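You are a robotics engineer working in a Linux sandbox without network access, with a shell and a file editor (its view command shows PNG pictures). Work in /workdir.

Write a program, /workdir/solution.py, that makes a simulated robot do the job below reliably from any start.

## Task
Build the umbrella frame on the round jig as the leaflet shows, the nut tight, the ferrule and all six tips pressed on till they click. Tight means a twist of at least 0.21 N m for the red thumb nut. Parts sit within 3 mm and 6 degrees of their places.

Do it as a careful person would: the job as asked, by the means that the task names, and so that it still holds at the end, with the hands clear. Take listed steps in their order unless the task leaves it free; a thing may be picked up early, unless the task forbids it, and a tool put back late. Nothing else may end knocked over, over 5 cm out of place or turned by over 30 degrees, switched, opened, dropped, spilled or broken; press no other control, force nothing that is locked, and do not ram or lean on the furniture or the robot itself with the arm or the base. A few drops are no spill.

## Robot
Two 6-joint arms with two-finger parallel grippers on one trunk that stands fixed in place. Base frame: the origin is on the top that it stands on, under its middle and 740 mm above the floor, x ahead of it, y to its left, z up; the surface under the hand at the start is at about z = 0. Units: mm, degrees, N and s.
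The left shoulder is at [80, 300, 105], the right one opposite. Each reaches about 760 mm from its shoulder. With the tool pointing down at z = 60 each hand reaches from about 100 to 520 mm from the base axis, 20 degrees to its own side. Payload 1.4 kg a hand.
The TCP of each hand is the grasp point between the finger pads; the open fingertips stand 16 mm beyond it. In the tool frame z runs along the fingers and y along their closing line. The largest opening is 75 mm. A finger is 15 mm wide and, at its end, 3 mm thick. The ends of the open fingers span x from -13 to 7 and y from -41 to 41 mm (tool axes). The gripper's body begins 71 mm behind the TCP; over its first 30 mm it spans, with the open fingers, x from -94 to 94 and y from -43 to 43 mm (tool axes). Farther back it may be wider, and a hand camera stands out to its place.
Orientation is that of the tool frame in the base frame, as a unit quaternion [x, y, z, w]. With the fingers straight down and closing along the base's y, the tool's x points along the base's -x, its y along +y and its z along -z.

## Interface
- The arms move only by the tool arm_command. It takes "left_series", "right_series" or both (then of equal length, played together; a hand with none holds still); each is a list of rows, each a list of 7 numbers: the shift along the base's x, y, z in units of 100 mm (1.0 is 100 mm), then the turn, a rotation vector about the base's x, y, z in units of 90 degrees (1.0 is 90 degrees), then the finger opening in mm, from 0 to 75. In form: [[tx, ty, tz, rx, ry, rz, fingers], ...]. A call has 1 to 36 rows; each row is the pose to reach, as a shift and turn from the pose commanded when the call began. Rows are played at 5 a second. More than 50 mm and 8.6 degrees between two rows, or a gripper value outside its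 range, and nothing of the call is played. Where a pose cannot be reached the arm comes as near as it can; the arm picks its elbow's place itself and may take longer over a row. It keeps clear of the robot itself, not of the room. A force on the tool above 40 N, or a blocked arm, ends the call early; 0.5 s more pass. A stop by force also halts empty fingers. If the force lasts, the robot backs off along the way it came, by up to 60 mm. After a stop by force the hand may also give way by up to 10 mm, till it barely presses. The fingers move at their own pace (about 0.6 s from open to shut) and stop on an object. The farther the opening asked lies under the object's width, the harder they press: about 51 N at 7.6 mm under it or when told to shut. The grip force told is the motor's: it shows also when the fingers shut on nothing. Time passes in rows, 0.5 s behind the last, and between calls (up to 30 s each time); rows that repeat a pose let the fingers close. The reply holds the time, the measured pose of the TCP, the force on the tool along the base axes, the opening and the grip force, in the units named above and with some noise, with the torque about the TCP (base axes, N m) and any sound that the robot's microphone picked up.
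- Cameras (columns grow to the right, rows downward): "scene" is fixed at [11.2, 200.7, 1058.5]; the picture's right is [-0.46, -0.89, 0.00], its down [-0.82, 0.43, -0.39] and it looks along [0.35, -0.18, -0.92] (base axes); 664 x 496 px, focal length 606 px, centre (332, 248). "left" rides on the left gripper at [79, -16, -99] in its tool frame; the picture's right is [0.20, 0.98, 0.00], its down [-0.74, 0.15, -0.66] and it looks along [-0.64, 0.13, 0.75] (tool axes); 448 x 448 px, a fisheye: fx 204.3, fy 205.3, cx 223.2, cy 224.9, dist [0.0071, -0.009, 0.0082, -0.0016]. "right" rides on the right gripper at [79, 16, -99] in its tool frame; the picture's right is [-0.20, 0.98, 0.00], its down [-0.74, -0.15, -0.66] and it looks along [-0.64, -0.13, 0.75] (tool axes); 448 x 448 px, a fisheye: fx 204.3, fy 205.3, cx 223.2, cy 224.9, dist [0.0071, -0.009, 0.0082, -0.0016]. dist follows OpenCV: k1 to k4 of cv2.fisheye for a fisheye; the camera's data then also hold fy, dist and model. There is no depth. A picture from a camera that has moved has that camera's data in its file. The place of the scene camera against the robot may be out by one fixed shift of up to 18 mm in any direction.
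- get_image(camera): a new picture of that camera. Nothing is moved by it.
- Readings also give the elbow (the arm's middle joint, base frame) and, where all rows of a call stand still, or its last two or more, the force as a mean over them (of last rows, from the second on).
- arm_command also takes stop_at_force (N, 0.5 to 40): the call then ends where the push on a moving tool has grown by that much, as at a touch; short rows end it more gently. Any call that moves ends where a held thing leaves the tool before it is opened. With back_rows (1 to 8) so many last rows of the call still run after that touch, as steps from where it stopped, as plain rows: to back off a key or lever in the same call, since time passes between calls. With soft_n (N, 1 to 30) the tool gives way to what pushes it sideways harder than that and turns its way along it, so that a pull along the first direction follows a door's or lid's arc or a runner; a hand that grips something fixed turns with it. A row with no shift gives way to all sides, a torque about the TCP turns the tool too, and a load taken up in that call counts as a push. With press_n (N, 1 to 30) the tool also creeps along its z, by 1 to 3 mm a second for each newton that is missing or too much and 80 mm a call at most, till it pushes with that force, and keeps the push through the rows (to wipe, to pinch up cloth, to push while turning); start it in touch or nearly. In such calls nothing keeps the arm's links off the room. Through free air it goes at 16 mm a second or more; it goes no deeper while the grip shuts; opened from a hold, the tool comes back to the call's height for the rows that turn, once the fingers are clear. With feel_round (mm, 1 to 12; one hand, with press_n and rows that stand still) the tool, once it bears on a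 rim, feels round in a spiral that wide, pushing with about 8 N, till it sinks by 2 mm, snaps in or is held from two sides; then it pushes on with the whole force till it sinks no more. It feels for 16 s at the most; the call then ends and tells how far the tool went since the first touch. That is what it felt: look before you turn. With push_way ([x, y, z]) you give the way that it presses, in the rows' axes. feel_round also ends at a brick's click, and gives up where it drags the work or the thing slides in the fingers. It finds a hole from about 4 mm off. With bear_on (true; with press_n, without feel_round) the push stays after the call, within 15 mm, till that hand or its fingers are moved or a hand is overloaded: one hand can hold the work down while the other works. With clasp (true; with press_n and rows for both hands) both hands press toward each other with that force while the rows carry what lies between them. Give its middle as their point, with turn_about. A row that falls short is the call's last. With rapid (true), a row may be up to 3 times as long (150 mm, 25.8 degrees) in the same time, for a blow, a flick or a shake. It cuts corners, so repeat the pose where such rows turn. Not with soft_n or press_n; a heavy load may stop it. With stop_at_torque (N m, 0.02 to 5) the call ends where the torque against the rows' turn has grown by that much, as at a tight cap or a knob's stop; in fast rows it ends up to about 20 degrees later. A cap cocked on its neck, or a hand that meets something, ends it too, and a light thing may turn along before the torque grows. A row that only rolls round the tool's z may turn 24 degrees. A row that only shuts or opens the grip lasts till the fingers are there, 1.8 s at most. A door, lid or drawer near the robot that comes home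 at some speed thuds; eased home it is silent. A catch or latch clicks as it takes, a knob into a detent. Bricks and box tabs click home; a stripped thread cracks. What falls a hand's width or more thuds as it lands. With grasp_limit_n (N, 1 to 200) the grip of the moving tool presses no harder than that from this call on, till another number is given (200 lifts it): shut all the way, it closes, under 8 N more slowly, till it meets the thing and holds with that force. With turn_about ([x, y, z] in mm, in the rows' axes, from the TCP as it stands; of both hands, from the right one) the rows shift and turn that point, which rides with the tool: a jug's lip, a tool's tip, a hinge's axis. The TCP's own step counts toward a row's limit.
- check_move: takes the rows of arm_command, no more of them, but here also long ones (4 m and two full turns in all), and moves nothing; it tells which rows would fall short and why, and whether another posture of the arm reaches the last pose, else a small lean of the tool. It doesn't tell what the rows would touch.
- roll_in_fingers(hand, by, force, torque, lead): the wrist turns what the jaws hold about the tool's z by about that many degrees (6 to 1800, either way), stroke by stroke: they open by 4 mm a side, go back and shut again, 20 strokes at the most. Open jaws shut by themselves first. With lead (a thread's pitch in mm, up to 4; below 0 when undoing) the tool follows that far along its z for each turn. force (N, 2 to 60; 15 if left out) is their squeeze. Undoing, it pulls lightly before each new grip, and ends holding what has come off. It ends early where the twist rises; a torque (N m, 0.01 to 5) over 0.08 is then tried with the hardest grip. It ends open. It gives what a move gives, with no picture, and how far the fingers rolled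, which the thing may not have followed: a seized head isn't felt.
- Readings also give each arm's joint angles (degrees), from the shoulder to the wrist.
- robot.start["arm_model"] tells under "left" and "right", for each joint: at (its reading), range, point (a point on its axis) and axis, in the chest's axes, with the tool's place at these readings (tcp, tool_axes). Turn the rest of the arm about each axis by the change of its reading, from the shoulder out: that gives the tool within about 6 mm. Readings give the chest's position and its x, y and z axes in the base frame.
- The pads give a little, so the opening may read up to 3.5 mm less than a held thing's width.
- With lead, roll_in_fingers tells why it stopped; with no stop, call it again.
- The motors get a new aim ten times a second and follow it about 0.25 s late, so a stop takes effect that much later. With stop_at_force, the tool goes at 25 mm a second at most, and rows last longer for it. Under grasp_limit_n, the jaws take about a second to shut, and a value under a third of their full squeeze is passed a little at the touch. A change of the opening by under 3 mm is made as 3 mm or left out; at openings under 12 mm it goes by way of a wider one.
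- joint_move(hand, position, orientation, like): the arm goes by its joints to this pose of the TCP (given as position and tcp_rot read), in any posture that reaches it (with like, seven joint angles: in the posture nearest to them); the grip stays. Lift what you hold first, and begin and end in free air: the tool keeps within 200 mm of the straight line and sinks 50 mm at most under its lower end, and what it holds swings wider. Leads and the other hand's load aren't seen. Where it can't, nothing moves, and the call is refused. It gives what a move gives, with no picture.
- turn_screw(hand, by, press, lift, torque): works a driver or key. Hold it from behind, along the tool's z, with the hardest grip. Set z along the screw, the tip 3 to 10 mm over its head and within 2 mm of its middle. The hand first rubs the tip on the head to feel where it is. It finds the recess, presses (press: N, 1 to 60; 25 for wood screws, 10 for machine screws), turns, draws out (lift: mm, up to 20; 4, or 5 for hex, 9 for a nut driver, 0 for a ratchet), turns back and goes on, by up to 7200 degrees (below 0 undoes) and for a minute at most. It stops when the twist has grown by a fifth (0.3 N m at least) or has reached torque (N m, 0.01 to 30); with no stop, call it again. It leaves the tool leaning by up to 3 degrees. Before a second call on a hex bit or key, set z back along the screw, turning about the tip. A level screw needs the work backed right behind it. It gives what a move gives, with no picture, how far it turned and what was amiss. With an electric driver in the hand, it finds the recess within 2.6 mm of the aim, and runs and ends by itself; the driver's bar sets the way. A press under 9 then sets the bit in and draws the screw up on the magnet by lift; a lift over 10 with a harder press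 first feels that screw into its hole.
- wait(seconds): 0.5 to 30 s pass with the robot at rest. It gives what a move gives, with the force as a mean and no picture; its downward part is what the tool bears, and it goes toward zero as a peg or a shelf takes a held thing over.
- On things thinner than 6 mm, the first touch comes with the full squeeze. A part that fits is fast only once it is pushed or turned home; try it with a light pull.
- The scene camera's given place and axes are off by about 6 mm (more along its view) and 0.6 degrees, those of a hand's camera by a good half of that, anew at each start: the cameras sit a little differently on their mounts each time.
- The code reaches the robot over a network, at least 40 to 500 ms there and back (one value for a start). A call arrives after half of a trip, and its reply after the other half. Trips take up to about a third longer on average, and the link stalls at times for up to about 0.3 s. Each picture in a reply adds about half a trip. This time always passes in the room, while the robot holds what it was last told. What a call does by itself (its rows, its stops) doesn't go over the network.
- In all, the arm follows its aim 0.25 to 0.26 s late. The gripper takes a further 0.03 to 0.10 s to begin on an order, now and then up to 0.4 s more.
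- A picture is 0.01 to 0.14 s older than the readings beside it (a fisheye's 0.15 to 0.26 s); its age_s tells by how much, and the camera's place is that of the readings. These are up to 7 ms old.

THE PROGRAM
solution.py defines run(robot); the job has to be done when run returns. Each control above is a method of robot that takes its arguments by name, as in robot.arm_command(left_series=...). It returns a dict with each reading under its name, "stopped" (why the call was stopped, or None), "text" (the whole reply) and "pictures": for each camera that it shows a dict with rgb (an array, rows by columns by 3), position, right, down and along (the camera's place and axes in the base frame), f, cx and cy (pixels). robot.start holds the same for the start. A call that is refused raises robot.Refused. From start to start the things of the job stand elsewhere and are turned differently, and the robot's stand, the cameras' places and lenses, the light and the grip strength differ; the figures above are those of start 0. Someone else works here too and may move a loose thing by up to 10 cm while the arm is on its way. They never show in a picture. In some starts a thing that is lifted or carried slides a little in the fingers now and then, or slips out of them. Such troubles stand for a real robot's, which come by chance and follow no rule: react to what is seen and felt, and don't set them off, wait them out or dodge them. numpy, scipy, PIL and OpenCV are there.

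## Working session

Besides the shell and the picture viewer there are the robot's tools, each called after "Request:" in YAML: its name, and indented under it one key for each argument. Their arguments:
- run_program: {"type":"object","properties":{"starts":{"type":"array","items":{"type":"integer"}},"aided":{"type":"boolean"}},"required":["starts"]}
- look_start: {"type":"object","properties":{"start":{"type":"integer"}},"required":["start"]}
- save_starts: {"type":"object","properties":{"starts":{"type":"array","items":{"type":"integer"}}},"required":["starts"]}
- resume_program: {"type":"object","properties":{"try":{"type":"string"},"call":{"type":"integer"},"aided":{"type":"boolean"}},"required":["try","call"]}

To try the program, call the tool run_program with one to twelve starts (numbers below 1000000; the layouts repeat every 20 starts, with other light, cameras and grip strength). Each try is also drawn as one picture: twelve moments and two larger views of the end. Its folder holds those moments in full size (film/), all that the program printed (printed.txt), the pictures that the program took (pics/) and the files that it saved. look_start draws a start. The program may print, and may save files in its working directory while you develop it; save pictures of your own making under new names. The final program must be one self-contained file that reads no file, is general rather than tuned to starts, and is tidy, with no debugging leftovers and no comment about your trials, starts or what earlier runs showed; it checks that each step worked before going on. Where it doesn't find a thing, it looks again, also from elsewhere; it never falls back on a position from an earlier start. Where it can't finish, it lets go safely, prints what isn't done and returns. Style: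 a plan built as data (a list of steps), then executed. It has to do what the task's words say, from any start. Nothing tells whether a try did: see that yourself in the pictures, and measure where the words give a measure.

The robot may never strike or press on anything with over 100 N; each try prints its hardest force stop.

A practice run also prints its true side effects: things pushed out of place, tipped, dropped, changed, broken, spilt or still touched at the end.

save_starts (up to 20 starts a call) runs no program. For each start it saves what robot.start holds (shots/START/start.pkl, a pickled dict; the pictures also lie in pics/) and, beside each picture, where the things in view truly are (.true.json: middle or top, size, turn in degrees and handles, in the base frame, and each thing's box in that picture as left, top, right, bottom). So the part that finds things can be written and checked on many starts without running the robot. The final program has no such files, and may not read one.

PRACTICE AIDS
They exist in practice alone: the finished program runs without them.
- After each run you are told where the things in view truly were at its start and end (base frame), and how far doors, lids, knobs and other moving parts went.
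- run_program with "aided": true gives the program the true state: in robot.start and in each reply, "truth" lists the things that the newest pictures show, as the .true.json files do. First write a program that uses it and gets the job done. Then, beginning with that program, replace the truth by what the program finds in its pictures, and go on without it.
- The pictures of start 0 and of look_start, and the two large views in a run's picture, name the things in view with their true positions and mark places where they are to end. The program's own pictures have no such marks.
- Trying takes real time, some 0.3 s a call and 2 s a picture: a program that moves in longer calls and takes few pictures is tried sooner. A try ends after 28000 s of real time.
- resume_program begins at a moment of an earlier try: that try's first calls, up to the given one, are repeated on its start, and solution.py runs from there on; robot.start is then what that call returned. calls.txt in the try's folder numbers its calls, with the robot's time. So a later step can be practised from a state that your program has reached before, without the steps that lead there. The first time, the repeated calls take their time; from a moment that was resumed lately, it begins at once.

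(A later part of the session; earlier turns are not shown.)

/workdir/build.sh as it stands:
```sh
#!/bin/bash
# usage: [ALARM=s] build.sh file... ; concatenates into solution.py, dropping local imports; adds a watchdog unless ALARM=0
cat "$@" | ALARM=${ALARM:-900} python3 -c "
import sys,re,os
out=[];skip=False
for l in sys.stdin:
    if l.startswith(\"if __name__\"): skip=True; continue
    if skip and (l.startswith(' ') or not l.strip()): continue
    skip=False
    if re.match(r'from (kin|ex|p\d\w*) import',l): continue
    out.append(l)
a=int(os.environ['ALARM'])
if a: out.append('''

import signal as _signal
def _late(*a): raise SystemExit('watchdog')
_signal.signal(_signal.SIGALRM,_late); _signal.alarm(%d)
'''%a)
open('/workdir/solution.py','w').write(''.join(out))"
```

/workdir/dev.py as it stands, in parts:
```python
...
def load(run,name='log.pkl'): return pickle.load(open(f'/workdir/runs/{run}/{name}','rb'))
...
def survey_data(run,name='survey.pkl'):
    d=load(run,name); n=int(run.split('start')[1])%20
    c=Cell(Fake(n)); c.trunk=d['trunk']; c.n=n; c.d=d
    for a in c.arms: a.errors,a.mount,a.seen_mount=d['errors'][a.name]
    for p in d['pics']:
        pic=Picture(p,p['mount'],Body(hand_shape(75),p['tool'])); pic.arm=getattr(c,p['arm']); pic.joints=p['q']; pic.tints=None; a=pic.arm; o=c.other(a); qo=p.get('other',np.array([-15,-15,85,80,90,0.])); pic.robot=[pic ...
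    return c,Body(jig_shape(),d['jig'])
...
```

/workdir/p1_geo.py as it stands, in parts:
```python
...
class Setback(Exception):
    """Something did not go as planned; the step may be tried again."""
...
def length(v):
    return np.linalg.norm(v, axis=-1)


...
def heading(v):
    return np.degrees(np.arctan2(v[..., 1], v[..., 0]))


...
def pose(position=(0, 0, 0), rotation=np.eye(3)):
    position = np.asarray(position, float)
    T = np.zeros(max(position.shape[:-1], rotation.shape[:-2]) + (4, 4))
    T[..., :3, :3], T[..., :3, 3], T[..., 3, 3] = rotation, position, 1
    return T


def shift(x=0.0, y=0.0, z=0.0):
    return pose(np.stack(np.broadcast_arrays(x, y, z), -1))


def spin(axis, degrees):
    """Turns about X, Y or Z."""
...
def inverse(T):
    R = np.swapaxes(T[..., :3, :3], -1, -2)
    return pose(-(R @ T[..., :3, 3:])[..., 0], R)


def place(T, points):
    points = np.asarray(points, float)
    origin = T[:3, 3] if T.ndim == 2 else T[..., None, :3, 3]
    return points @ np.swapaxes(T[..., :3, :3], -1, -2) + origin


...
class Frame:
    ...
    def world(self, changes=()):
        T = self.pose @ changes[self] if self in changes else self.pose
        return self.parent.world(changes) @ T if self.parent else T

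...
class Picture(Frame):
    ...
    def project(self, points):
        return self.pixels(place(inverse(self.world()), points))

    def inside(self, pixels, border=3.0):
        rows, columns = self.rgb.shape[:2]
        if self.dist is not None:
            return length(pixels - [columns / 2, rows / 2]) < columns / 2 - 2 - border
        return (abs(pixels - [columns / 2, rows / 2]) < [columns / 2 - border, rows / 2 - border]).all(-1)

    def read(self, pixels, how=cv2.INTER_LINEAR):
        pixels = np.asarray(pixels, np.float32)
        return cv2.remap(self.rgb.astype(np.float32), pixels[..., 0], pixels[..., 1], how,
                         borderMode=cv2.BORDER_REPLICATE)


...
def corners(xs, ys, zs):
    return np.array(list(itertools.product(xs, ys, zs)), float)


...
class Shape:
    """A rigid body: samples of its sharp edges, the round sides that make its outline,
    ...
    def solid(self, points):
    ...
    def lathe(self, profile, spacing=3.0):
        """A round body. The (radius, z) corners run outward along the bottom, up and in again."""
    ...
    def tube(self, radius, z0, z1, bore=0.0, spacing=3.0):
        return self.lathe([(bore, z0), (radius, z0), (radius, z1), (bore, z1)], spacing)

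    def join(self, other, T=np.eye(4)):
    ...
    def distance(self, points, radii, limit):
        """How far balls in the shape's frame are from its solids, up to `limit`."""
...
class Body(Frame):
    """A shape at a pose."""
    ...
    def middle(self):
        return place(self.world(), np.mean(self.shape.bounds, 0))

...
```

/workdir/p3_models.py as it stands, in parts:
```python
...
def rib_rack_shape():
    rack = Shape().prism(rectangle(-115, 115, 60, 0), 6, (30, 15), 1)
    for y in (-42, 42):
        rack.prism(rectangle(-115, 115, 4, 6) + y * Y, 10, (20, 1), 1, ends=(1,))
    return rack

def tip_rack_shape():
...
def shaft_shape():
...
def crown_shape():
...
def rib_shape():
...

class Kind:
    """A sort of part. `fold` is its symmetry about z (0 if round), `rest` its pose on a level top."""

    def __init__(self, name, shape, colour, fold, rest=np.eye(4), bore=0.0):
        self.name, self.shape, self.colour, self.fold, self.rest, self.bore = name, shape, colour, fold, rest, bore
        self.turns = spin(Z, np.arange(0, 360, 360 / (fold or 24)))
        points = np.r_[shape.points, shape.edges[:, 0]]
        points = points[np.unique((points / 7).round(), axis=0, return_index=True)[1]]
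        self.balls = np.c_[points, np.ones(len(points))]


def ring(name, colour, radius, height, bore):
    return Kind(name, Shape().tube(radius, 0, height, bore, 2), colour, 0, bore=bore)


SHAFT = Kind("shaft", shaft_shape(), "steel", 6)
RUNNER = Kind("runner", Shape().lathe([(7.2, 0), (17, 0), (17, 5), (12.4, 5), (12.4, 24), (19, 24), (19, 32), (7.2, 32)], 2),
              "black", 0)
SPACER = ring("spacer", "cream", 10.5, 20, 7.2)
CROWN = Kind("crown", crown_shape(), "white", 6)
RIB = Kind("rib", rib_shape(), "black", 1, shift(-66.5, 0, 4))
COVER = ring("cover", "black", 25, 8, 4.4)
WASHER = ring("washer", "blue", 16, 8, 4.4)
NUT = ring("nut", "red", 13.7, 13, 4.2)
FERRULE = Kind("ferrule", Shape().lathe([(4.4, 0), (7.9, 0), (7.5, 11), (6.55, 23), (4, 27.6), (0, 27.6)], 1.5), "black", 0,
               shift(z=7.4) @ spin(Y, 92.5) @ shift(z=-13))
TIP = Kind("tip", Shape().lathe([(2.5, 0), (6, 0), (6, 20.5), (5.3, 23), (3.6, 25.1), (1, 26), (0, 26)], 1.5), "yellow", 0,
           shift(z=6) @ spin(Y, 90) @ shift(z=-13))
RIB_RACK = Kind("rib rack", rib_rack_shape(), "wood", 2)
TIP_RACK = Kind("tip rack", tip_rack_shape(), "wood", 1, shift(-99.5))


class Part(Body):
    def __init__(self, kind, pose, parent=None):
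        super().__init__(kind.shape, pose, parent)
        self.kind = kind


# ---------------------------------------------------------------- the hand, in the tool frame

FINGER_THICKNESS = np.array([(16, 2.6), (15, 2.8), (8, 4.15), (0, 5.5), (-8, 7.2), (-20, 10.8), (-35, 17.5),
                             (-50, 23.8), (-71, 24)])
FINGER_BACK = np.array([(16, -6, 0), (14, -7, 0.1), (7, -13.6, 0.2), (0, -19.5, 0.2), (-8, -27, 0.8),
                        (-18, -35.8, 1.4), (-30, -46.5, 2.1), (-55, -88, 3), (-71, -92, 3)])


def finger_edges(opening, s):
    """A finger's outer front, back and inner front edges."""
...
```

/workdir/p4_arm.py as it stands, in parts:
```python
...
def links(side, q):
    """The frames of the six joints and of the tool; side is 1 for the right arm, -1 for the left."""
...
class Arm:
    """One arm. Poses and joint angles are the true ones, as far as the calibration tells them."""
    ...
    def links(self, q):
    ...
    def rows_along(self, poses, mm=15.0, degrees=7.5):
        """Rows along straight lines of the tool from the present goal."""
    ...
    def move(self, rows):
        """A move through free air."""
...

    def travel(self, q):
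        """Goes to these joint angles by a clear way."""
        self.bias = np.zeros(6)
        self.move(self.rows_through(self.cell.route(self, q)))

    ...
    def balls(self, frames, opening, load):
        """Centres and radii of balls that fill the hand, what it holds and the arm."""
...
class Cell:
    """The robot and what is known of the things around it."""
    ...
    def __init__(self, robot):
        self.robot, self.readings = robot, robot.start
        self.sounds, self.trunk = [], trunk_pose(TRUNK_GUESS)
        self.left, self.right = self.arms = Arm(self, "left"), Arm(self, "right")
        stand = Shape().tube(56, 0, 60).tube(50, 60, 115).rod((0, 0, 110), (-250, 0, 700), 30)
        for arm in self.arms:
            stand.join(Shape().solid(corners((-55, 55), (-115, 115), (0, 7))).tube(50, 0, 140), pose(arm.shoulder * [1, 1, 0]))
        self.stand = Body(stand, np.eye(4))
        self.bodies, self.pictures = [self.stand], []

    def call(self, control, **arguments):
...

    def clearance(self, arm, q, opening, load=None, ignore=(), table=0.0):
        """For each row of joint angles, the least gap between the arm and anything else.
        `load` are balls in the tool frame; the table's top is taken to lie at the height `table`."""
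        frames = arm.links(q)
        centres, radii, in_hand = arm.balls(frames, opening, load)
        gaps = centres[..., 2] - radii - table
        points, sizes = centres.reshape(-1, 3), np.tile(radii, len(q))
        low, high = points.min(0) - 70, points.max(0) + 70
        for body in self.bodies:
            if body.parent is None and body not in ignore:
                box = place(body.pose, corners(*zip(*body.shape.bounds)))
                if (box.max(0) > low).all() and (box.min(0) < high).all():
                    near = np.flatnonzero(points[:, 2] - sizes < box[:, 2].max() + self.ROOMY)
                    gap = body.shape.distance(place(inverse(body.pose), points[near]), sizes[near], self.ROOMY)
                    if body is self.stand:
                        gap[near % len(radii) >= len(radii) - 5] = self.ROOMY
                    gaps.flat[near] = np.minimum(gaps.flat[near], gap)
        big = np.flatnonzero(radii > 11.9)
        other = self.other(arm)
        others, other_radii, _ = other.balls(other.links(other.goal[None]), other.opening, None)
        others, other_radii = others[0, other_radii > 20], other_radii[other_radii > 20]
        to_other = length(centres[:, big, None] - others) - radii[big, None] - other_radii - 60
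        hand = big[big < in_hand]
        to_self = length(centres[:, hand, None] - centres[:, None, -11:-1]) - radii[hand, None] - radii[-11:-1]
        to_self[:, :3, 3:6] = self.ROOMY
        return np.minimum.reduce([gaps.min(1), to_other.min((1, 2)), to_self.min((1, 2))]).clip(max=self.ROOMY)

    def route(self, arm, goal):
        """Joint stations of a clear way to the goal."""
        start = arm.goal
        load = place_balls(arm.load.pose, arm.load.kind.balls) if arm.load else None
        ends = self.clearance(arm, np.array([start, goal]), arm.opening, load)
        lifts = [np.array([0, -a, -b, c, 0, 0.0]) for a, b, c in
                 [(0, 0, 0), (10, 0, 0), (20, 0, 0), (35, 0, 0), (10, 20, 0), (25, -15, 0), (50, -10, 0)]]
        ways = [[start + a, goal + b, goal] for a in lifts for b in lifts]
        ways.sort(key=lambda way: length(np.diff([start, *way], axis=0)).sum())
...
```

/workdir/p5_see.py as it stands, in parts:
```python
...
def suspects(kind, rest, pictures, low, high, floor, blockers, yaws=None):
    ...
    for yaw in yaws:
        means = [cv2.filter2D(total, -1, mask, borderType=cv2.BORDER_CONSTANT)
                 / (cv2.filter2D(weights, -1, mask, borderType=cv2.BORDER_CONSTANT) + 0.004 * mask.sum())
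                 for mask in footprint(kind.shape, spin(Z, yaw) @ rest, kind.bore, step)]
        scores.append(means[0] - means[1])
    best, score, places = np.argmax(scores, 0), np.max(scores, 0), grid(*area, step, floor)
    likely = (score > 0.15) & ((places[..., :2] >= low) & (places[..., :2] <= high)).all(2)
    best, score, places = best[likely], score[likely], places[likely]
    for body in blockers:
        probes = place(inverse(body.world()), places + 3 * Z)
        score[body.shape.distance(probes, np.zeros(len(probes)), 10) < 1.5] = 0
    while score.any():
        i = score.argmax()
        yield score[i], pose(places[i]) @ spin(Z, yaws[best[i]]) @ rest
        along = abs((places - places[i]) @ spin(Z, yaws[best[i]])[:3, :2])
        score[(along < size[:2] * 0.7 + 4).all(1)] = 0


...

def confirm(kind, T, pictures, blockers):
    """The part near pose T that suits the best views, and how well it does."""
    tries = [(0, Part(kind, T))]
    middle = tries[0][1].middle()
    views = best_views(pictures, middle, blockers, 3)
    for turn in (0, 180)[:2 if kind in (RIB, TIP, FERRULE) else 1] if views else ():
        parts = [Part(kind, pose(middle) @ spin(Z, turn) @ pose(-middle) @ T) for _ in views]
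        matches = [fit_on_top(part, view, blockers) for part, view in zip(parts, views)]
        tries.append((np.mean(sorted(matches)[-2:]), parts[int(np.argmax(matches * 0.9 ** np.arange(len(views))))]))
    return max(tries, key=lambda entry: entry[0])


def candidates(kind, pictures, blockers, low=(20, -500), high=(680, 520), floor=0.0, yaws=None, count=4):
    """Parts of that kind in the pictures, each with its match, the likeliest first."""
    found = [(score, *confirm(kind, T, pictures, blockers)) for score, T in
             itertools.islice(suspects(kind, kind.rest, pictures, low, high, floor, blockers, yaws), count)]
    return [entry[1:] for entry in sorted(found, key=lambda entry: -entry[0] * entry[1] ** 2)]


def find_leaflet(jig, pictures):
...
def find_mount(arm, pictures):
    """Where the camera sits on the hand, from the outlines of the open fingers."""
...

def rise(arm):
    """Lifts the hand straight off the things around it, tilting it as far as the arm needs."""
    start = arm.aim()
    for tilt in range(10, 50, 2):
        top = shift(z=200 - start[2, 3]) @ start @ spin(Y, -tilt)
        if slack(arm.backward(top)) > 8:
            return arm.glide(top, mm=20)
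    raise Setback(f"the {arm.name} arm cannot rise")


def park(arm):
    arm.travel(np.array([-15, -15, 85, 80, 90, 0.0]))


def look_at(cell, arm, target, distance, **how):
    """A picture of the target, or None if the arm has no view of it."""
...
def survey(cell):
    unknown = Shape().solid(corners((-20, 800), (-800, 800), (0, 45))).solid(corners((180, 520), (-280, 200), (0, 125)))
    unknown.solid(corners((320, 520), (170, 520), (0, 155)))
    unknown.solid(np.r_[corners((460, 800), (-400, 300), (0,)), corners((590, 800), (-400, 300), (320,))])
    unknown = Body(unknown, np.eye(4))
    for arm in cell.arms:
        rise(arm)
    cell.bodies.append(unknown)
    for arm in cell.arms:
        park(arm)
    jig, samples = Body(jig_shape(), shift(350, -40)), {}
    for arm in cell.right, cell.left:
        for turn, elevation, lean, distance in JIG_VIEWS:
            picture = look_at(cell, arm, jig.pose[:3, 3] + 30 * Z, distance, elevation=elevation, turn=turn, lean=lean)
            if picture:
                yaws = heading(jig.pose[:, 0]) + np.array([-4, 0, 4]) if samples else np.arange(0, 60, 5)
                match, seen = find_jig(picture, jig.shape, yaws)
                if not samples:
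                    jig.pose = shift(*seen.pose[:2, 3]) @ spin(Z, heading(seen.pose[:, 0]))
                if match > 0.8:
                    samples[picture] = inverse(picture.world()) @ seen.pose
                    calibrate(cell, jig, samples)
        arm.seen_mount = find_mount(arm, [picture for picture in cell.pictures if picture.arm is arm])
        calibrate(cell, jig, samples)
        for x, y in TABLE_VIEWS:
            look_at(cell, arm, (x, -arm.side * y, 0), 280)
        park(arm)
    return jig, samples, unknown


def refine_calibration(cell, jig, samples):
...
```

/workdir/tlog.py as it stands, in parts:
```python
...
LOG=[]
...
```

View /workdir/start0/pics/000_scene.png

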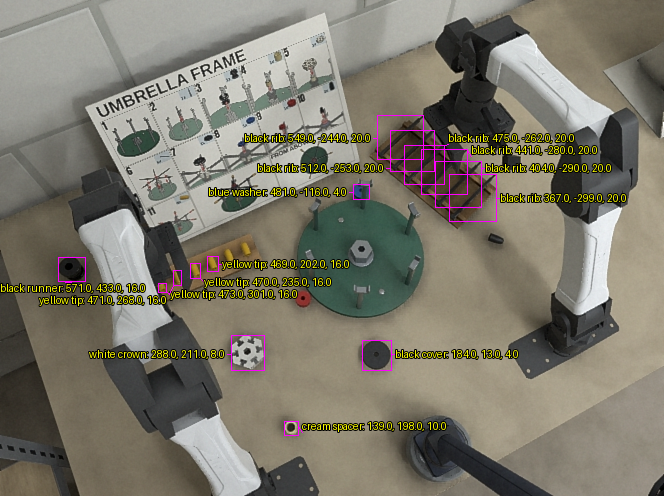

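```bash
cd /workdir && python3 - <<'E'
import re
s=open('p3_models.py').read()
a=s.index('class Kind:'); b=s.index('class Part(Body):')
s=s[:a]+'''class Kind:
    """A sort of part. `fold` is its symmetry about z (0 if round), `holds` are the points where it may be
    gripped, `width` is its width there and `rest` its usual pose on a level top."""

    def __init__(self, name, shape, colour, fold, holds=(), width=0.0, rest=np.eye(4), bore=0.0):
        self.name, self.shape, self.colour, self.fold, self.rest, self.bore = name, shape, colour, fold, rest, bore
        self.holds, self.width = holds, width
        self.turns = spin(X, [0, 180]) if fold == 1 else spin(Z, np.arange(0, 360, 360 / (fold or 24)))
        points = np.r_[shape.points, shape.edges[:, 0]]
        points = points[np.unique((points / 7).round(), axis=0, return_index=True)[1]]
        self.balls = np.c_[points, np.ones(len(points))]


def ring(name, colour, radius, height, bore):
    return Kind(name, Shape().tube(radius, 0, height, bore, 2), colour, 0, [0.6 * height * Z], 2 * radius, bore=bore)


RUNNER_PROFILE = [(7.2, 0), (17, 0), (17, 5), (12.4, 5), (12.4, 24), (19, 24), (19, 32), (7.2, 32)]
FERRULE_PROFILE = [(4.4, 0), (7.9, 0), (7.5, 11), (6.55, 23), (4, 27.6), (0, 27.6)]
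TIP_PROFILE = [(2.5, 0), (6, 0), (6, 20.5), (5.3, 23), (3.6, 25.1), (1, 26), (0, 26)]

SHAFT = Kind("shaft", shaft_shape(), "steel", 6, [70 * Z, 85 * Z], 12)
RUNNER = Kind("runner", Shape().lathe(RUNNER_PROFILE, 2), "black", 0, [28 * Z], 38)
SPACER = ring("spacer", "cream", 10.5, 20, 7.2)
CROWN = Kind("crown", crown_shape(), "white", 6, [9 * Z], 52)
RIB = Kind("rib", rib_shape(), "black", 1, [32 * X, 48 * X, 64 * X], 6, shift(-66.5, 0, 4))
COVER = ring("cover", "black", 25, 8, 4.4)
WASHER = ring("washer", "blue", 16, 8, 4.4)
NUT = ring("nut", "red", 13.7, 13, 4.2)
FERRULE = Kind("ferrule", Shape().lathe(FERRULE_PROFILE, 1.5), "black", 0, [13 * Z], 15,
               shift(z=7.4) @ spin(Y, 92.5) @ shift(z=-13))
TIP = Kind("tip", Shape().lathe(TIP_PROFILE, 1.5), "yellow", 0, [14 * Z], 12, shift(z=6) @ spin(Y, 90) @ shift(z=-13))
RIB_RACK = Kind("rib rack", rib_rack_shape(), "wood", 2)
TIP_RACK = Kind("tip rack", tip_rack_shape(), "wood", 1, rest=shift(-99.5))


'''+s[b:]
s=s.replace('''        super().__init__(kind.shape, pose, parent)
        self.kind = kind
''','''        super().__init__(kind.shape, pose, parent)
        self.kind = kind

    def axis(self):
        return self.world()[:3, 0 if self.kind is RIB else 2]

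    def upright(self):
        return abs(self.axis()[2]) > 0.8

    def heights(self):
        z = place(self.world(), self.shape.points)[:, 2]
        return z.min(), z.max()
''')
open('p3_models.py','w').write(s)

s=open('p4_arm.py').read()
s=s.replace('''    def travel(self, q):''','''    def settle(self, T):
        """Goes to a pose close by, with a dying sway that frees the joints of their friction."""
        sway = np.linspace(0.5, 0.1, 12) * (-1) ** np.arange(12)
        rows = self.rows_along([T])
        self.move(np.r_[rows, rows[-1] + sway[:, None], rows[-1:]])

    def travel(self, q):''')
s=s.replace('''        self.stand = Body(stand, np.eye(4))
        self.bodies, self.pictures = [self.stand], []
''','''        self.stand, self.reserve = Body(stand, np.eye(4)), Body(reserve, np.eye(4))
        self.bodies, self.pictures, self.unseen = [], [], []
''')
s=s.replace('''        for arm in self.arms:
            stand.join(Shape().solid(corners((-55, 55), (-115, 115), (0, 7))).tube(50, 0, 140), pose(arm.shoulder * [1, 1, 0]))
''','''        reserve = Shape()
        for arm in self.arms:
            foot = pose(arm.shoulder * [1, 1, 0])
            stand.join(Shape().solid(corners((-55, 55), (-115, 115), (0, 7))).tube(50, 0, 140), foot)
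            reserve.join(Shape().tube(75, 0, 140), foot)
''')
a=s.index('    def clearance('); b=s.index('    def route(')
s=s[:a]+'''    def gaps(self, arm, q, opening, load=None, bodies=None):
        """For each row of joint angles, the least gaps to anything else: that of the fingers with
        their `load` (balls in the tool frame), and that of the rest of the arm."""
        frames = arm.links(q)
        centres, radii, in_hand = arm.balls(frames, opening, load)
        gaps = centres[..., 2] - radii
        points, sizes = centres.reshape(-1, 3), np.tile(radii, len(q))
        low, high = points.min(0) - 70, points.max(0) + 70
        for body in [self.stand, self.reserve, *self.unseen, *(self.bodies if bodies is None else bodies)]:
            T = body.world()
            box = place(T, corners(*zip(*body.shape.bounds)))
            if (box.max(0) > low).all() and (box.min(0) < high).all():
                near = np.flatnonzero(points[:, 2] - sizes < box[:, 2].max() + self.ROOMY)
                near = near[abs(points[near, 0] - box[:, 0].mean()) - sizes[near] < np.ptp(box[:, 0]) / 2 + self.ROOMY]
                if body in (self.stand, self.reserve):
                    near = near[near % len(radii) < len(radii) - 5]
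                gap = body.shape.distance(place(inverse(T), points[near]), sizes[near], self.ROOMY)
                gaps.flat[near] = np.minimum(gaps.flat[near], gap)
        big = np.flatnonzero(radii > 12.5)
        other = self.other(arm)
        others, other_radii, _ = other.balls(other.links(other.goal[None]), other.opening, None)
        keep = (other_radii > 12.5) | (np.arange(len(other_radii)) % 7 == 0)
        keep &= (abs(others[0] - (low + high) / 2) < (high - low) / 2 + 70).all(1)
        to_other = length(centres[:, big, None] - others[0, keep]) - radii[big, None] - other_radii[keep] - 25
        hand = big[big < in_hand]
        to_self = length(centres[:, hand, None] - centres[:, None, -11:-1]) - radii[hand, None] - radii[-11:-1]
        to_self[:, :3, 3:6] = self.ROOMY
        rest = np.minimum.reduce([gaps[:, big].min(1), to_other.min((1, 2), initial=99), to_self.min((1, 2))])
        return np.minimum([np.delete(gaps, big, 1).min(1), rest], self.ROOMY)

    def clearance(self, arm, q, opening, load=None):
        return self.gaps(arm, q, opening, load).min(0)

'''+s[b:]
open('p4_arm.py','w').write(s)

s=open('p5_see.py').read()
s=s.replace('''    cell.bodies.append(unknown)
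''','''    cell.unseen = [unknown]
''').replace('return jig, samples, unknown','return jig, samples')
s=s.replace('''def confirm(kind, T, pictures, blockers):''','''def confirm(kind, T, pictures, blockers, either_way=True):''')
s=s.replace('''[:2 if kind in (RIB, TIP, FERRULE) else 1]''','''[:2 if either_way and not tries[0][1].upright() else 1]''')
s=s.replace('''low=(20, -500), high=(680, 520)''','''low=(10, -540), high=(700, 540)''')
s=s.replace('''*confirm(kind, T, pictures, blockers))''','''*confirm(kind, T, pictures, blockers, yaws is None))''')
s+='''

# ---------------------------------------------------------------- taking stock

SURE = 0.78
SEARCH_SPOTS = [(x, s * y, 0) for y in (130, 400) for x in (200, 400, 580) for s in (1, -1)]


def look(cell, target, distance, **how):
    """A picture of the target, as a list, by the arm that has the better view of it."""
    target = np.asarray(target, float)
    for arm in sorted(cell.arms, key=lambda arm: abs(length(arm.shoulder - target) - 330)):
        park(cell.other(arm))
        picture = look_at(cell, arm, target, distance, **how)
        if picture:
            return [picture]
    return []


def search(cell, kind, pictures, spots=SEARCH_SPOTS, **where):
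    """Adds a thing of that kind to the known bodies. If the pictures do not show one, the arms look at the spots."""
    for spot in [None, *spots]:
        pictures = pictures if spot is None else look(cell, spot, 270)
        for match, part in candidates(kind, pictures, cell.bodies, **where)[:2]:
            if 0.45 < match < SURE:
                closer = look(cell, part.middle(), 140 + part.radius)
                match, part = confirm(kind, part.pose, closer, cell.bodies, "yaws" not in where)
            if match >= SURE:
                cell.bodies.append(part)
                return part
    raise Setback(f"the {kind.name} was not found")


def take_stock(cell, jig):
    """Finds the leaflet, the racks and the parts. Returns the parts."""
    pictures = list(cell.pictures)
    overviews = [picture for picture in pictures if picture.inside(picture.project(jig.pose[:3, 3] + (200, 0, 80)), 60)]
    cell.bodies += [jig, find_leaflet(jig, overviews[::len(overviews) // 6 + 1])[1]]
    parts = []
    for rack_kind, yaws, kind, floor, turn in (RIB_RACK, (-90, 90), RIB, 16, -90), (TIP_RACK, (-180, 0), TIP, 10, 90):
        rack = search(cell, rack_kind, pictures, yaws=yaws, count=2)
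        box, yaw = place(rack.pose, rack.shape.points)[:, :2], heading(rack.pose[:, 0]) + turn
        found = candidates(kind, pictures, cell.bodies, box.min(0), box.max(0), floor, (yaw - 4, yaw + 9), 7)
        parts += [part for match, part in found[:6] if match > 0.5]
    parts.append(Part(SHAFT, rack.pose @ shift(z=10)))
    cell.bodies += parts
    parts += [search(cell, kind, pictures) for kind in (WASHER, NUT, CROWN, SPACER, COVER, RUNNER, FERRULE)]
    cell.unseen = []
    return parts
'''
s=s.replace('''def park(arm):
    arm.travel(np.array([-15, -15, 85, 80, 90, 0.0]))''','''def park(arm):
    if abs(arm.goal - PARKED).max() > 3:
        arm.travel(PARKED)''').replace('def rise(arm):','''PARKED = np.array([-15, -15, 85, 80, 90, 0.0])


def rise(arm):''')
s=s.replace("search(cell, rack_kind, pictures, yaws=yaws, count=2)","search(cell, rack_kind, pictures, sure=0.65, yaws=yaws, count=2)")
s=s.replace("def search(cell, kind, pictures, spots=SEARCH_SPOTS, **where):","def search(cell, kind, pictures, spots=SEARCH_SPOTS, sure=SURE, **where):").replace("0.45 < match < SURE","0.45 < match < sure").replace("match >= SURE","match >= sure")
s=s.replace("    for body in blockers:\n        probes","    for body in blockers:\n        probes")
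open('p5_see.py','w').write(s)
E
cat > tdev.py <<'E'
import pickle,time,io,sys,os
def say(*a): print(*a,flush=True)
class _P(pickle.Pickler):
    def persistent_id(s,o):
        if isinstance(o,Kind): return ('kind',o.name)
        if isinstance(o,type) and globals().get(o.__name__) is o and o.__name__ not in ('Rotation','ConvexHull'): return ('class',o.__name__)
        if isinstance(o,Shape):
            for v in list(globals().values()):
                if isinstance(v,Kind) and v.shape is o: return ('shape',v.name)
        if o is _ROBOT[0]: return ('robot',)
_ROBOT=[object()]; CALLS=[0]; LOG=[]
def dump(name,obj):
    for p in PICS: p.tints=None
    with open(name,'wb') as f: _P(f).dump(obj)
def undump(name,robot=None):
    kinds={v.name:v for v in globals().values() if isinstance(v,Kind)}
    class U(pickle.Unpickler):
        def persistent_load(s,p): return kinds[p[1]] if p[0]=='kind' else kinds[p[1]].shape if p[0]=='shape' else globals()[p[1]] if p[0]=='class' else robot
    with open(name,'rb') as f: return U(f).load()
_call=Cell.call
def _counted(self,control,**a):
    CALLS[0]+=1
    r=_call(self,control,**a)
    LOG.append((CALLS[0],control,{k:v for k,v in a.items()},{k:v for k,v in r.items() if k!='pictures'}))
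    return r
Cell.call=_counted
PICS=[]
_picture=Arm.picture
def _kept(self):
    p=_picture(self); p.call=CALLS[0]; PICS.append(p); return p
Arm.picture=_kept
def begin(robot):
    cv2.setNumThreads(1); np.set_printoptions(precision=2,suppress=True,linewidth=170); _ROBOT[0]=robot
def resume(robot,path):
    st=undump(path,robot); CALLS[0]=st['calls']; st['cell'].readings={**st['cell'].readings,**robot.start}
    return st
E
cat > t6.py <<'E'
def run(robot):
    begin(robot); t=time.time(); c=time.process_time()
    cell=Cell(robot); jig,samples=survey(cell); refine_calibration(cell,jig,samples)
    parts=take_stock(cell,jig)
    for a in cell.arms: park(a)
    say('calls',CALLS[0],len(parts),' '.join('%s(%.0f %.0f)'%(p.kind.name,*p.middle()[:2]) for p in parts[12:]),'real %d cpu %d'%(time.time()-t,time.process_time()-c))
    cell.pictures=[]
    dump('stock.pkl',dict(cell=cell,jig=jig,parts=parts,calls=CALLS[0]))
    dump('pics.pkl',PICS)
E
ALARM=600 ./build.sh p1_geo.py p2_fit.py p3_models.py p4_arm.py p5_see.py tdev.py t6.py && python3 -c "import solution" && grep -n "c.stand\|cell.stand" p5_see.py
```

```text
(no output)
```

Request:
run_program:
  starts: [0,4,7,9]

```text
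start 0: the program crashed; ended at 32 s after 16 calls; force stops 0; side effects: none; picture: runs/016_start0/film.png
truly, at the start (base frame, mm): umbrella shaft middle [473.0, 346.0, 81.0], turned -92.0 degrees; black runner middle [571.0, 433.0, 16.0], turned -175.0 degrees; cream spacer middle [139.0, 198.0, 10.0], turned 159.0 degrees; white crown middle [288.0, 211.0, 8.0], turned -165.0 degrees; black rib middle [367.0, -299.0, 20.0], turned 109.0 degrees; black rib middle [404.0, -290.0, 20.0], turned 109.0 degrees; black rib middle [441.0, -280.0, 20.0], turned 109.0 degrees; black rib middle [475.0, -262.0, 20.0], turned 109.0 degrees; black rib middle [512.0, -253.0, 20.0], turned 109.0 degrees; black rib middle [549.0, -244.0, 20.0], turned 109.0 degrees; black cover middle [184.0, 13.0, 4.0], turned -19.0 degrees; blue washer middle [481.0, -116.0, 4.0], turned -67.0 degrees; yellow tip middle [473.0, 301.0, 16.0], turned -92.0 degrees; yellow tip middle [471.0, 268.0, 16.0], turned -92.0 degrees; yellow tip middle [470.0, 235.0, 16.0], turned -92.0 degrees; yellow tip middle [469.0, 202.0, 16.0], turned -92.0 degrees
truly, at the end (base frame, mm): umbrella shaft middle [473.0, 346.0, 81.0], turned -92.0 degrees; black runner middle [571.0, 433.0, 16.0], turned -175.0 degrees; cream spacer middle [139.0, 198.0, 10.0], turned 159.0 degrees; white crown middle [288.0, 211.0, 8.0], turned -165.0 degrees; black rib middle [367.0, -299.0, 20.0], turned 109.0 degrees; black rib middle [404.0, -290.0, 20.0], turned 109.0 degrees; black rib middle [441.0, -280.0, 20.0], turned 109.0 degrees; black rib middle [475.0, -262.0, 20.0], turned 109.0 degrees; black rib middle [512.0, -253.0, 20.0], turned 109.0 degrees; black rib middle [549.0, -244.0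, 20.0], turned 109.0 degrees; black cover middle [184.0, 13.0, 4.0], turned -19.0 degrees; blue washer middle [481.0, -116.0, 4.0], turned -67.0 degrees; yellow tip middle [473.0, 301.0, 16.0], turned -92.0 degrees; yellow tip middle [471.0, 268.0, 16.0], turned -92.0 degrees; yellow tip middle [470.0, 235.0, 16.0], turned -92.0 degrees; yellow tip middle [469.0, 202.0, 16.0], turned -92.0 degrees
Traceback (most recent call last):
  File "solution.py", line 1338, in run
    cell=Cell(robot); jig,samples=survey(cell); refine_calibration(cell,jig,samples)
                                  ~~~~~~^^^^^^
  File "solution.py", line 1234, in survey
    arm.seen_mount = find_mount(arm, [picture for picture in cell.pictures if picture.arm is arm])
                     ~~~~~~~~~~^^^^^^^^^^^^^^^^^^^^^^^^^^^^^^^^^^^^^^^^^^^^^^^^^^^^^^^^^^^^^^^^^^^
  File "solution.py", line 1135, in find_mount
    sights = [Sight(picture.copy(np.eye(4), mount), fingers) for picture in pictures]
              ~~~~~^^^^^^^^^^^^^^^^^^^^^^^^^^^^^^^^^^^^^^^^^
  File "solution.py", line 354, in __init__
    line = body.middle() - eye
           ~~~~~~~~~~~^^
  File "solution.py", line 333, in middle
    return place(self.world(), np.mean(self.shape.bounds, 0))
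                                       ^^^^^^^^^^^^^^^^^
  File "solution.py", line 272, in bounds
    return self.points.min(0), self.points.max(0)
           ~~~~~~~~~~~~~~~^^^
ValueError: zero-size array to reduction operation minimum which has no identity

start 4: the program crashed; ended at 25 s after 16 calls; force stops 0; side effects: none; picture: runs/016_start4/film.png
truly, at the start (base frame, mm): umbrella shaft middle [434.0, 383.0, 81.0], turned -104.0 degrees; black runner middle [309.0, 79.0, 16.0], turned 150.0 degrees; cream spacer middle [431.0, 117.0, 10.0], turned 18.0 degrees; white crown middle [95.0, 81.0, 8.0], turned -157.0 degrees; black rib middle [242.0, -379.0, 20.0], turned 109.0 degrees; black rib middle [279.0, -370.0, 20.0], turned 109.0 degrees; black rib middle [316.0, -361.0, 20.0], turned 109.0 degrees; black rib middle [350.0, -343.0, 20.0], turned 109.0 degrees; black rib middle [387.0, -334.0, 20.0], turned 109.0 degrees; black rib middle [424.0, -324.0, 20.0], turned 109.0 degrees; black cover middle [175.0, 188.0, 4.0], turned 5.0 degrees; blue washer middle [580.0, 213.0, 4.0], turned -142.0 degrees; yellow tip middle [424.0, 339.0, 16.0], turned -104.0 degrees; yellow tip middle [416.0, 307.0, 16.0], turned -104.0 degrees; yellow tip middle [408.0, 275.0, 16.0], turned -104.0 degrees; yellow tip middle [400.0, 243.0, 16.0], turned -104.0 degrees
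truly, at the end (base frame, mm): umbrella shaft middle [434.0, 383.0, 81.0], turned -104.0 degrees; black runner middle [309.0, 79.0, 16.0], turned 150.0 degrees; cream spacer middle [431.0, 117.0, 10.0], turned 18.0 degrees; white crown middle [95.0, 81.0, 8.0], turned -157.0 degrees; black rib middle [316.0, -361.0, 20.0], turned 109.0 degrees; black rib middle [350.0, -343.0, 20.0], turned 109.0 degrees; black rib middle [387.0, -334.0, 20.0], turned 109.0 degrees; black rib middle [424.0, -324.0, 20.0], turned 109.0 degrees; black cover middle [175.0, 188.0, 4.0], turned 5.0 degrees; blue washer middle [580.0, 213.0, 4.0], turned -142.0 degrees; yellow tip middle [424.0, 339.0, 16.0], turned -104.0 degrees; yellow tip middle [416.0, 307.0, 16.0], turned -104.0 degrees; yellow tip middle [408.0, 275.0, 16.0], turned -104.0 degrees; yellow tip middle [400.0, 243.0, 16.0], turned -104.0 degrees; yellow tip middle [392.0, 211.0, 16.0], turned -104.0 degrees; yellow tip middle [385.0, 179.0, 16.0], turned -104.0 degrees
Traceback (most recent call last):
  File "solution.py", line 1338, in run
    cell=Cell(robot); jig,samples=survey(cell); refine_calibration(cell,jig,samples)
                                  ~~~~~~^^^^^^
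  File "solution.py", line 1234, in survey
    arm.seen_mount = find_mount(arm, [picture for picture in cell.pictures if picture.arm is arm])
                     ~~~~~~~~~~^^^^^^^^^^^^^^^^^^^^^^^^^^^^^^^^^^^^^^^^^^^^^^^^^^^^^^^^^^^^^^^^^^^
  File "solution.py", line 1135, in find_mount
    sights = [Sight(picture.copy(np.eye(4), mount), fingers) for picture in pictures]
              ~~~~~^^^^^^^^^^^^^^^^^^^^^^^^^^^^^^^^^^^^^^^^^
  File "solution.py", line 354, in __init__
    line = body.middle() - eye
           ~~~~~~~~~~~^^
  File "solution.py", line 333, in middle
    return place(self.world(), np.mean(self.shape.bounds, 0))
                                       ^^^^^^^^^^^^^^^^^
  File "solution.py", line 272, in bounds
    return self.points.min(0), self.points.max(0)
           ~~~~~~~~~~~~~~~^^^
ValueError: zero-size array to reduction operation minimum which has no identity

start 7: the program crashed; ended at 24 s after 16 calls; force stops 0; side effects: none; picture: runs/016_start7/film.png
truly, at the start (base frame, mm): umbrella shaft middle [454.0, 326.0, 81.0], turned -91.0 degrees; black runner middle [614.0, 314.0, 16.0], turned -87.0 degrees; cream spacer middle [366.0, 81.0, 10.0], turned -85.0 degrees; white crown middle [228.0, 137.0, 8.0], turned -34.0 degrees; black rib middle [269.0, -308.0, 20.0], turned 89.0 degrees; black rib middle [307.0, -311.0, 20.0], turned 89.0 degrees; black rib middle [345.0, -315.0, 20.0], turned 89.0 degrees; black rib middle [383.0, -309.0, 20.0], turned 89.0 degrees; black rib middle [421.0, -313.0, 20.0], turned 89.0 degrees; black rib middle [459.0, -316.0, 20.0], turned 89.0 degrees; black cover middle [312.0, 328.0, 4.0], turned -117.0 degrees; blue washer middle [192.0, -137.0, 4.0], turned -168.0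 degrees; yellow tip middle [455.0, 281.0, 16.0], turned -91.0 degrees; yellow tip middle [454.0, 248.0, 16.0], turned -91.0 degrees; yellow tip middle [453.0, 215.0, 16.0], turned -91.0 degrees; yellow tip middle [453.0, 182.0, 16.0], turned -91.0 degrees
truly, at the end (base frame, mm): umbrella shaft middle [454.0, 326.0, 81.0], turned -91.0 degrees; black runner middle [614.0, 314.0, 16.0], turned -87.0 degrees; cream spacer middle [366.0, 81.0, 10.0], turned -85.0 degrees; white crown middle [228.0, 137.0, 8.0], turned -34.0 degrees; black rib middle [269.0, -308.0, 20.0], turned 89.0 degrees; black rib middle [307.0, -311.0, 20.0], turned 89.0 degrees; black rib middle [345.0, -315.0, 20.0], turned 89.0 degrees; black rib middle [383.0, -309.0, 20.0], turned 89.0 degrees; black rib middle [421.0, -313.0, 20.0], turned 89.0 degrees; black rib middle [459.0, -316.0, 20.0], turned 89.0 degrees; black cover middle [312.0, 328.0, 4.0], turned -117.0 degrees; blue washer middle [192.0, -137.0, 4.0], turned -168.0 degrees; yellow tip middle [455.0, 281.0, 16.0], turned -91.0 degrees; yellow tip middle [454.0, 248.0, 16.0], turned -91.0 degrees; yellow tip middle [453.0, 215.0, 16.0], turned -91.0 degrees; yellow tip middle [453.0, 182.0, 16.0], turned -91.0 degrees
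Traceback (most recent call last):
  File "solution.py", line 1338, in run
    cell=Cell(robot); jig,samples=survey(cell); refine_calibration(cell,jig,samples)
                                  ~~~~~~^^^^^^
  File "solution.py", line 1234, in survey
    arm.seen_mount = find_mount(arm, [picture for picture in cell.pictures if picture.arm is arm])
                     ~~~~~~~~~~^^^^^^^^^^^^^^^^^^^^^^^^^^^^^^^^^^^^^^^^^^^^^^^^^^^^^^^^^^^^^^^^^^^
  File "solution.py", line 1135, in find_mount
    sights = [Sight(picture.copy(np.eye(4), mount), fingers) for picture in pictures]
              ~~~~~^^^^^^^^^^^^^^^^^^^^^^^^^^^^^^^^^^^^^^^^^
  File "solution.py", line 354, in __init__
    line = body.middle() - eye
           ~~~~~~~~~~~^^
  File "solution.py", line 333, in middle
    return place(self.world(), np.mean(self.shape.bounds, 0))
                                       ^^^^^^^^^^^^^^^^^
  File "solution.py", line 272, in bounds
    return self.points.min(0), self.points.max(0)
           ~~~~~~~~~~~~~~~^^^
ValueError: zero-size array to reduction operation minimum which has no identity

start 9: the program crashed; ended at 26 s after 16 calls; force stops 0; side effects: none; picture: runs/016_start9/film.png
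truly, at the start (base frame, mm): umbrella shaft middle [450.0, 328.0, 81.0], turned -90.0 degrees; black runner middle [168.0, -178.0, 16.0], turned 56.0 degrees; cream spacer middle [281.0, 242.0, 10.0], turned 117.0 degrees; white crown middle [151.0, 38.0, 8.0], turned 75.0 degrees; black rib middle [159.0, -440.0, 20.0], turned 106.0 degrees; black rib middle [196.0, -432.0, 20.0], turned 106.0 degrees; black rib middle [233.0, -425.0, 20.0], turned 106.0 degrees; black rib middle [268.0, -409.0, 20.0], turned 106.0 degrees; black rib middle [306.0, -402.0, 20.0], turned 106.0 degrees; black rib middle [343.0, -394.0, 20.0], turned 106.0 degrees; black cover middle [349.0, 229.0, 4.0], turned -129.0 degrees; blue washer middle [226.0, 167.0, 4.0], turned -110.0 degrees; yellow tip middle [451.0, 283.0, 16.0], turned -90.0 degrees; yellow tip middle [451.0, 250.0, 16.0], turned -90.0 degrees; yellow tip middle [451.0, 217.0, 16.0], turned -90.0 degrees; yellow tip middle [451.0, 184.0, 16.0], turned -90.0 degrees
truly, at the end (base frame, mm): umbrella shaft middle [450.0, 328.0, 81.0], turned -90.0 degrees; black runner middle [168.0, -178.0, 16.0], turned 56.0 degrees; cream spacer middle [281.0, 242.0, 10.0], turned 117.0 degrees; white crown middle [151.0, 38.0, 8.0], turned 75.0 degrees; black rib middle [159.0, -440.0, 20.0], turned 106.0 degrees; black rib middle [196.0, -432.0, 20.0], turned 106.0 degrees; black rib middle [233.0, -425.0, 20.0], turned 106.0 degrees; black rib middle [268.0, -409.0, 20.0], turned 106.0 degrees; black rib middle [306.0, -402.0, 20.0], turned 106.0 degrees; black rib middle [343.0, -394.0, 20.0], turned 106.0 degrees; black cover middle [349.0, 229.0, 4.0], turned -129.0 degrees; blue washer middle [226.0, 167.0, 4.0],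 turned -110.0 degrees; yellow tip middle [451.0, 283.0, 16.0], turned -90.0 degrees; yellow tip middle [451.0, 250.0, 16.0], turned -90.0 degrees; yellow tip middle [451.0, 217.0, 16.0], turned -90.0 degrees; yellow tip middle [451.0, 184.0, 16.0], turned -90.0 degrees
Traceback (most recent call last):
  File "solution.py", line 1338, in run
    cell=Cell(robot); jig,samples=survey(cell); refine_calibration(cell,jig,samples)
                                  ~~~~~~^^^^^^
  File "solution.py", line 1234, in survey
    arm.seen_mount = find_mount(arm, [picture for picture in cell.pictures if picture.arm is arm])
                     ~~~~~~~~~~^^^^^^^^^^^^^^^^^^^^^^^^^^^^^^^^^^^^^^^^^^^^^^^^^^^^^^^^^^^^^^^^^^^
  File "solution.py", line 1135, in find_mount
    sights = [Sight(picture.copy(np.eye(4), mount), fingers) for picture in pictures]
              ~~~~~^^^^^^^^^^^^^^^^^^^^^^^^^^^^^^^^^^^^^^^^^
  File "solution.py", line 354, in __init__
    line = body.middle() - eye
           ~~~~~~~~~~~^^
  File "solution.py", line 333, in middle
    return place(self.world(), np.mean(self.shape.bounds, 0))
                                       ^^^^^^^^^^^^^^^^^
  File "solution.py", line 272, in bounds
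    return self.points.min(0), self.points.max(0)
           ~~~~~~~~~~~~~~~^^^
ValueError: zero-size array to reduction operation minimum which has no identity
```

```bash
cd /workdir && python3 - <<'E'
s=open('p1_geo.py').read()
s=s.replace('''        return self.points.min(0), self.points.max(0)''','''        points = self.points if self.solids else self.edges[:, 0]
        return points.min(0), points.max(0)''')
open('p1_geo.py','w').write(s)
E
ALARM=600 ./build.sh p1_geo.py p2_fit.py p3_models.py p4_arm.py p5_see.py tdev.py t6.py
cat > d2.py <<'E'
from dev import *
from p5_see import *
import p5_see
c,jig=survey_data('010_start0'); t=time.time()
p5_see.look=lambda *a,**k: (print('look',a[1:]),[])[1]
print(find_mount(c.right,c.pictures[:6])[:3,3])
parts=take_stock(c,jig); print(len(parts),[(p.kind.name,p.middle().round()) for p in parts[12:]],time.time()-t)
E
OMP_NUM_THREADS=1 python3 d2.py 2>&1 | tail -20
```

```text
look ((200, -130, 0), 270)
look ((400, 130, 0), 270)
look ((400, -130, 0), 270)
look ((580, 130, 0), 270)
look ((580, -130, 0), 270)
look ((200, 400, 0), 270)
look ((200, -400, 0), 270)
look ((400, 400, 0), 270)
look ((400, -400, 0), 270)
look ((580, 400, 0), 270)
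look ((580, -400, 0), 270)
Traceback (most recent call last):
  File "/workdir/d2.py", line 7, in <module>
    parts=take_stock(c,jig); print(len(parts),[(p.kind.name,p.middle().round()) for p in parts[12:]],time.time()-t)
  File "/workdir/p5_see.py", line 356, in take_stock
    parts += [search(cell, kind, pictures) for kind in (WASHER, NUT, CROWN, SPACER, COVER, RUNNER, FERRULE)]
              ~~~~~~^^^^^^^^^^^^^^^^^^^^^^
  File "/workdir/p5_see.py", line 340, in search
    raise Setback(f"the {kind.name} was not found")
p1_geo.Setback: the runner was not found
```

Request:
run_program:
  starts: [0]

```text
start 0: the program ran to its end; ended at 122 s after 53 calls; force stops 0; side effects: none; picture: runs/017_start0/film.png
truly, at the start (base frame, mm): umbrella shaft middle [473.0, 346.0, 81.0], turned -92.0 degrees; black runner middle [571.0, 433.0, 16.0], turned -175.0 degrees; cream spacer middle [139.0, 198.0, 10.0], turned 159.0 degrees; white crown middle [288.0, 211.0, 8.0], turned -165.0 degrees; black rib middle [367.0, -299.0, 20.0], turned 109.0 degrees; black rib middle [404.0, -290.0, 20.0], turned 109.0 degrees; black rib middle [441.0, -280.0, 20.0], turned 109.0 degrees; black rib middle [475.0, -262.0, 20.0], turned 109.0 degrees; black rib middle [512.0, -253.0, 20.0], turned 109.0 degrees; black rib middle [549.0, -244.0, 20.0], turned 109.0 degrees; black cover middle [184.0, 13.0, 4.0], turned -19.0 degrees; blue washer middle [481.0, -116.0, 4.0], turned -67.0 degrees; yellow tip middle [473.0, 301.0, 16.0], turned -92.0 degrees; yellow tip middle [471.0, 268.0, 16.0], turned -92.0 degrees; yellow tip middle [470.0, 235.0, 16.0], turned -92.0 degrees; yellow tip middle [469.0, 202.0, 16.0], turned -92.0 degrees
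truly, at the end (base frame, mm): umbrella shaft middle [473.0, 346.0, 81.0], turned -92.0 degrees; black runner middle [571.0, 433.0, 16.0], turned -175.0 degrees; cream spacer middle [139.0, 198.0, 10.0], turned 159.0 degrees; white crown middle [288.0, 211.0, 8.0], turned -165.0 degrees; black rib middle [367.0, -299.0, 20.0], turned 109.0 degrees; black rib middle [404.0, -290.0, 20.0], turned 109.0 degrees; black rib middle [441.0, -280.0, 20.0], turned 109.0 degrees; black rib middle [475.0, -262.0, 20.0], turned 109.0 degrees; black rib middle [512.0, -253.0, 20.0], turned 109.0 degrees; black rib middle [549.0, -244.0, 20.0], turned 109.0 degrees; black cover middle [184.0, 13.0, 4.0], turned -19.0 degrees; blue washer middle [481.0, -116.0, 4.0], turned -67.0 degrees; yellow tip middle [473.0, 301.0, 16.0], turned -92.0 degrees; yellow tip middle [471.0, 268.0, 16.0], turned -92.0 degrees; yellow tip middle [470.0, 235.0, 16.0], turned -92.0 degrees; yellow tip middle [469.0, 202.0, 16.0], turned -92.0 degrees
calls 53 20 shaft(469 348) washer(479 -114) nut(330 83) crown(285 211) spacer(136 199) cover(181 14) runner(568 438) ferrule(273 -293) real 71 cpu 20
```

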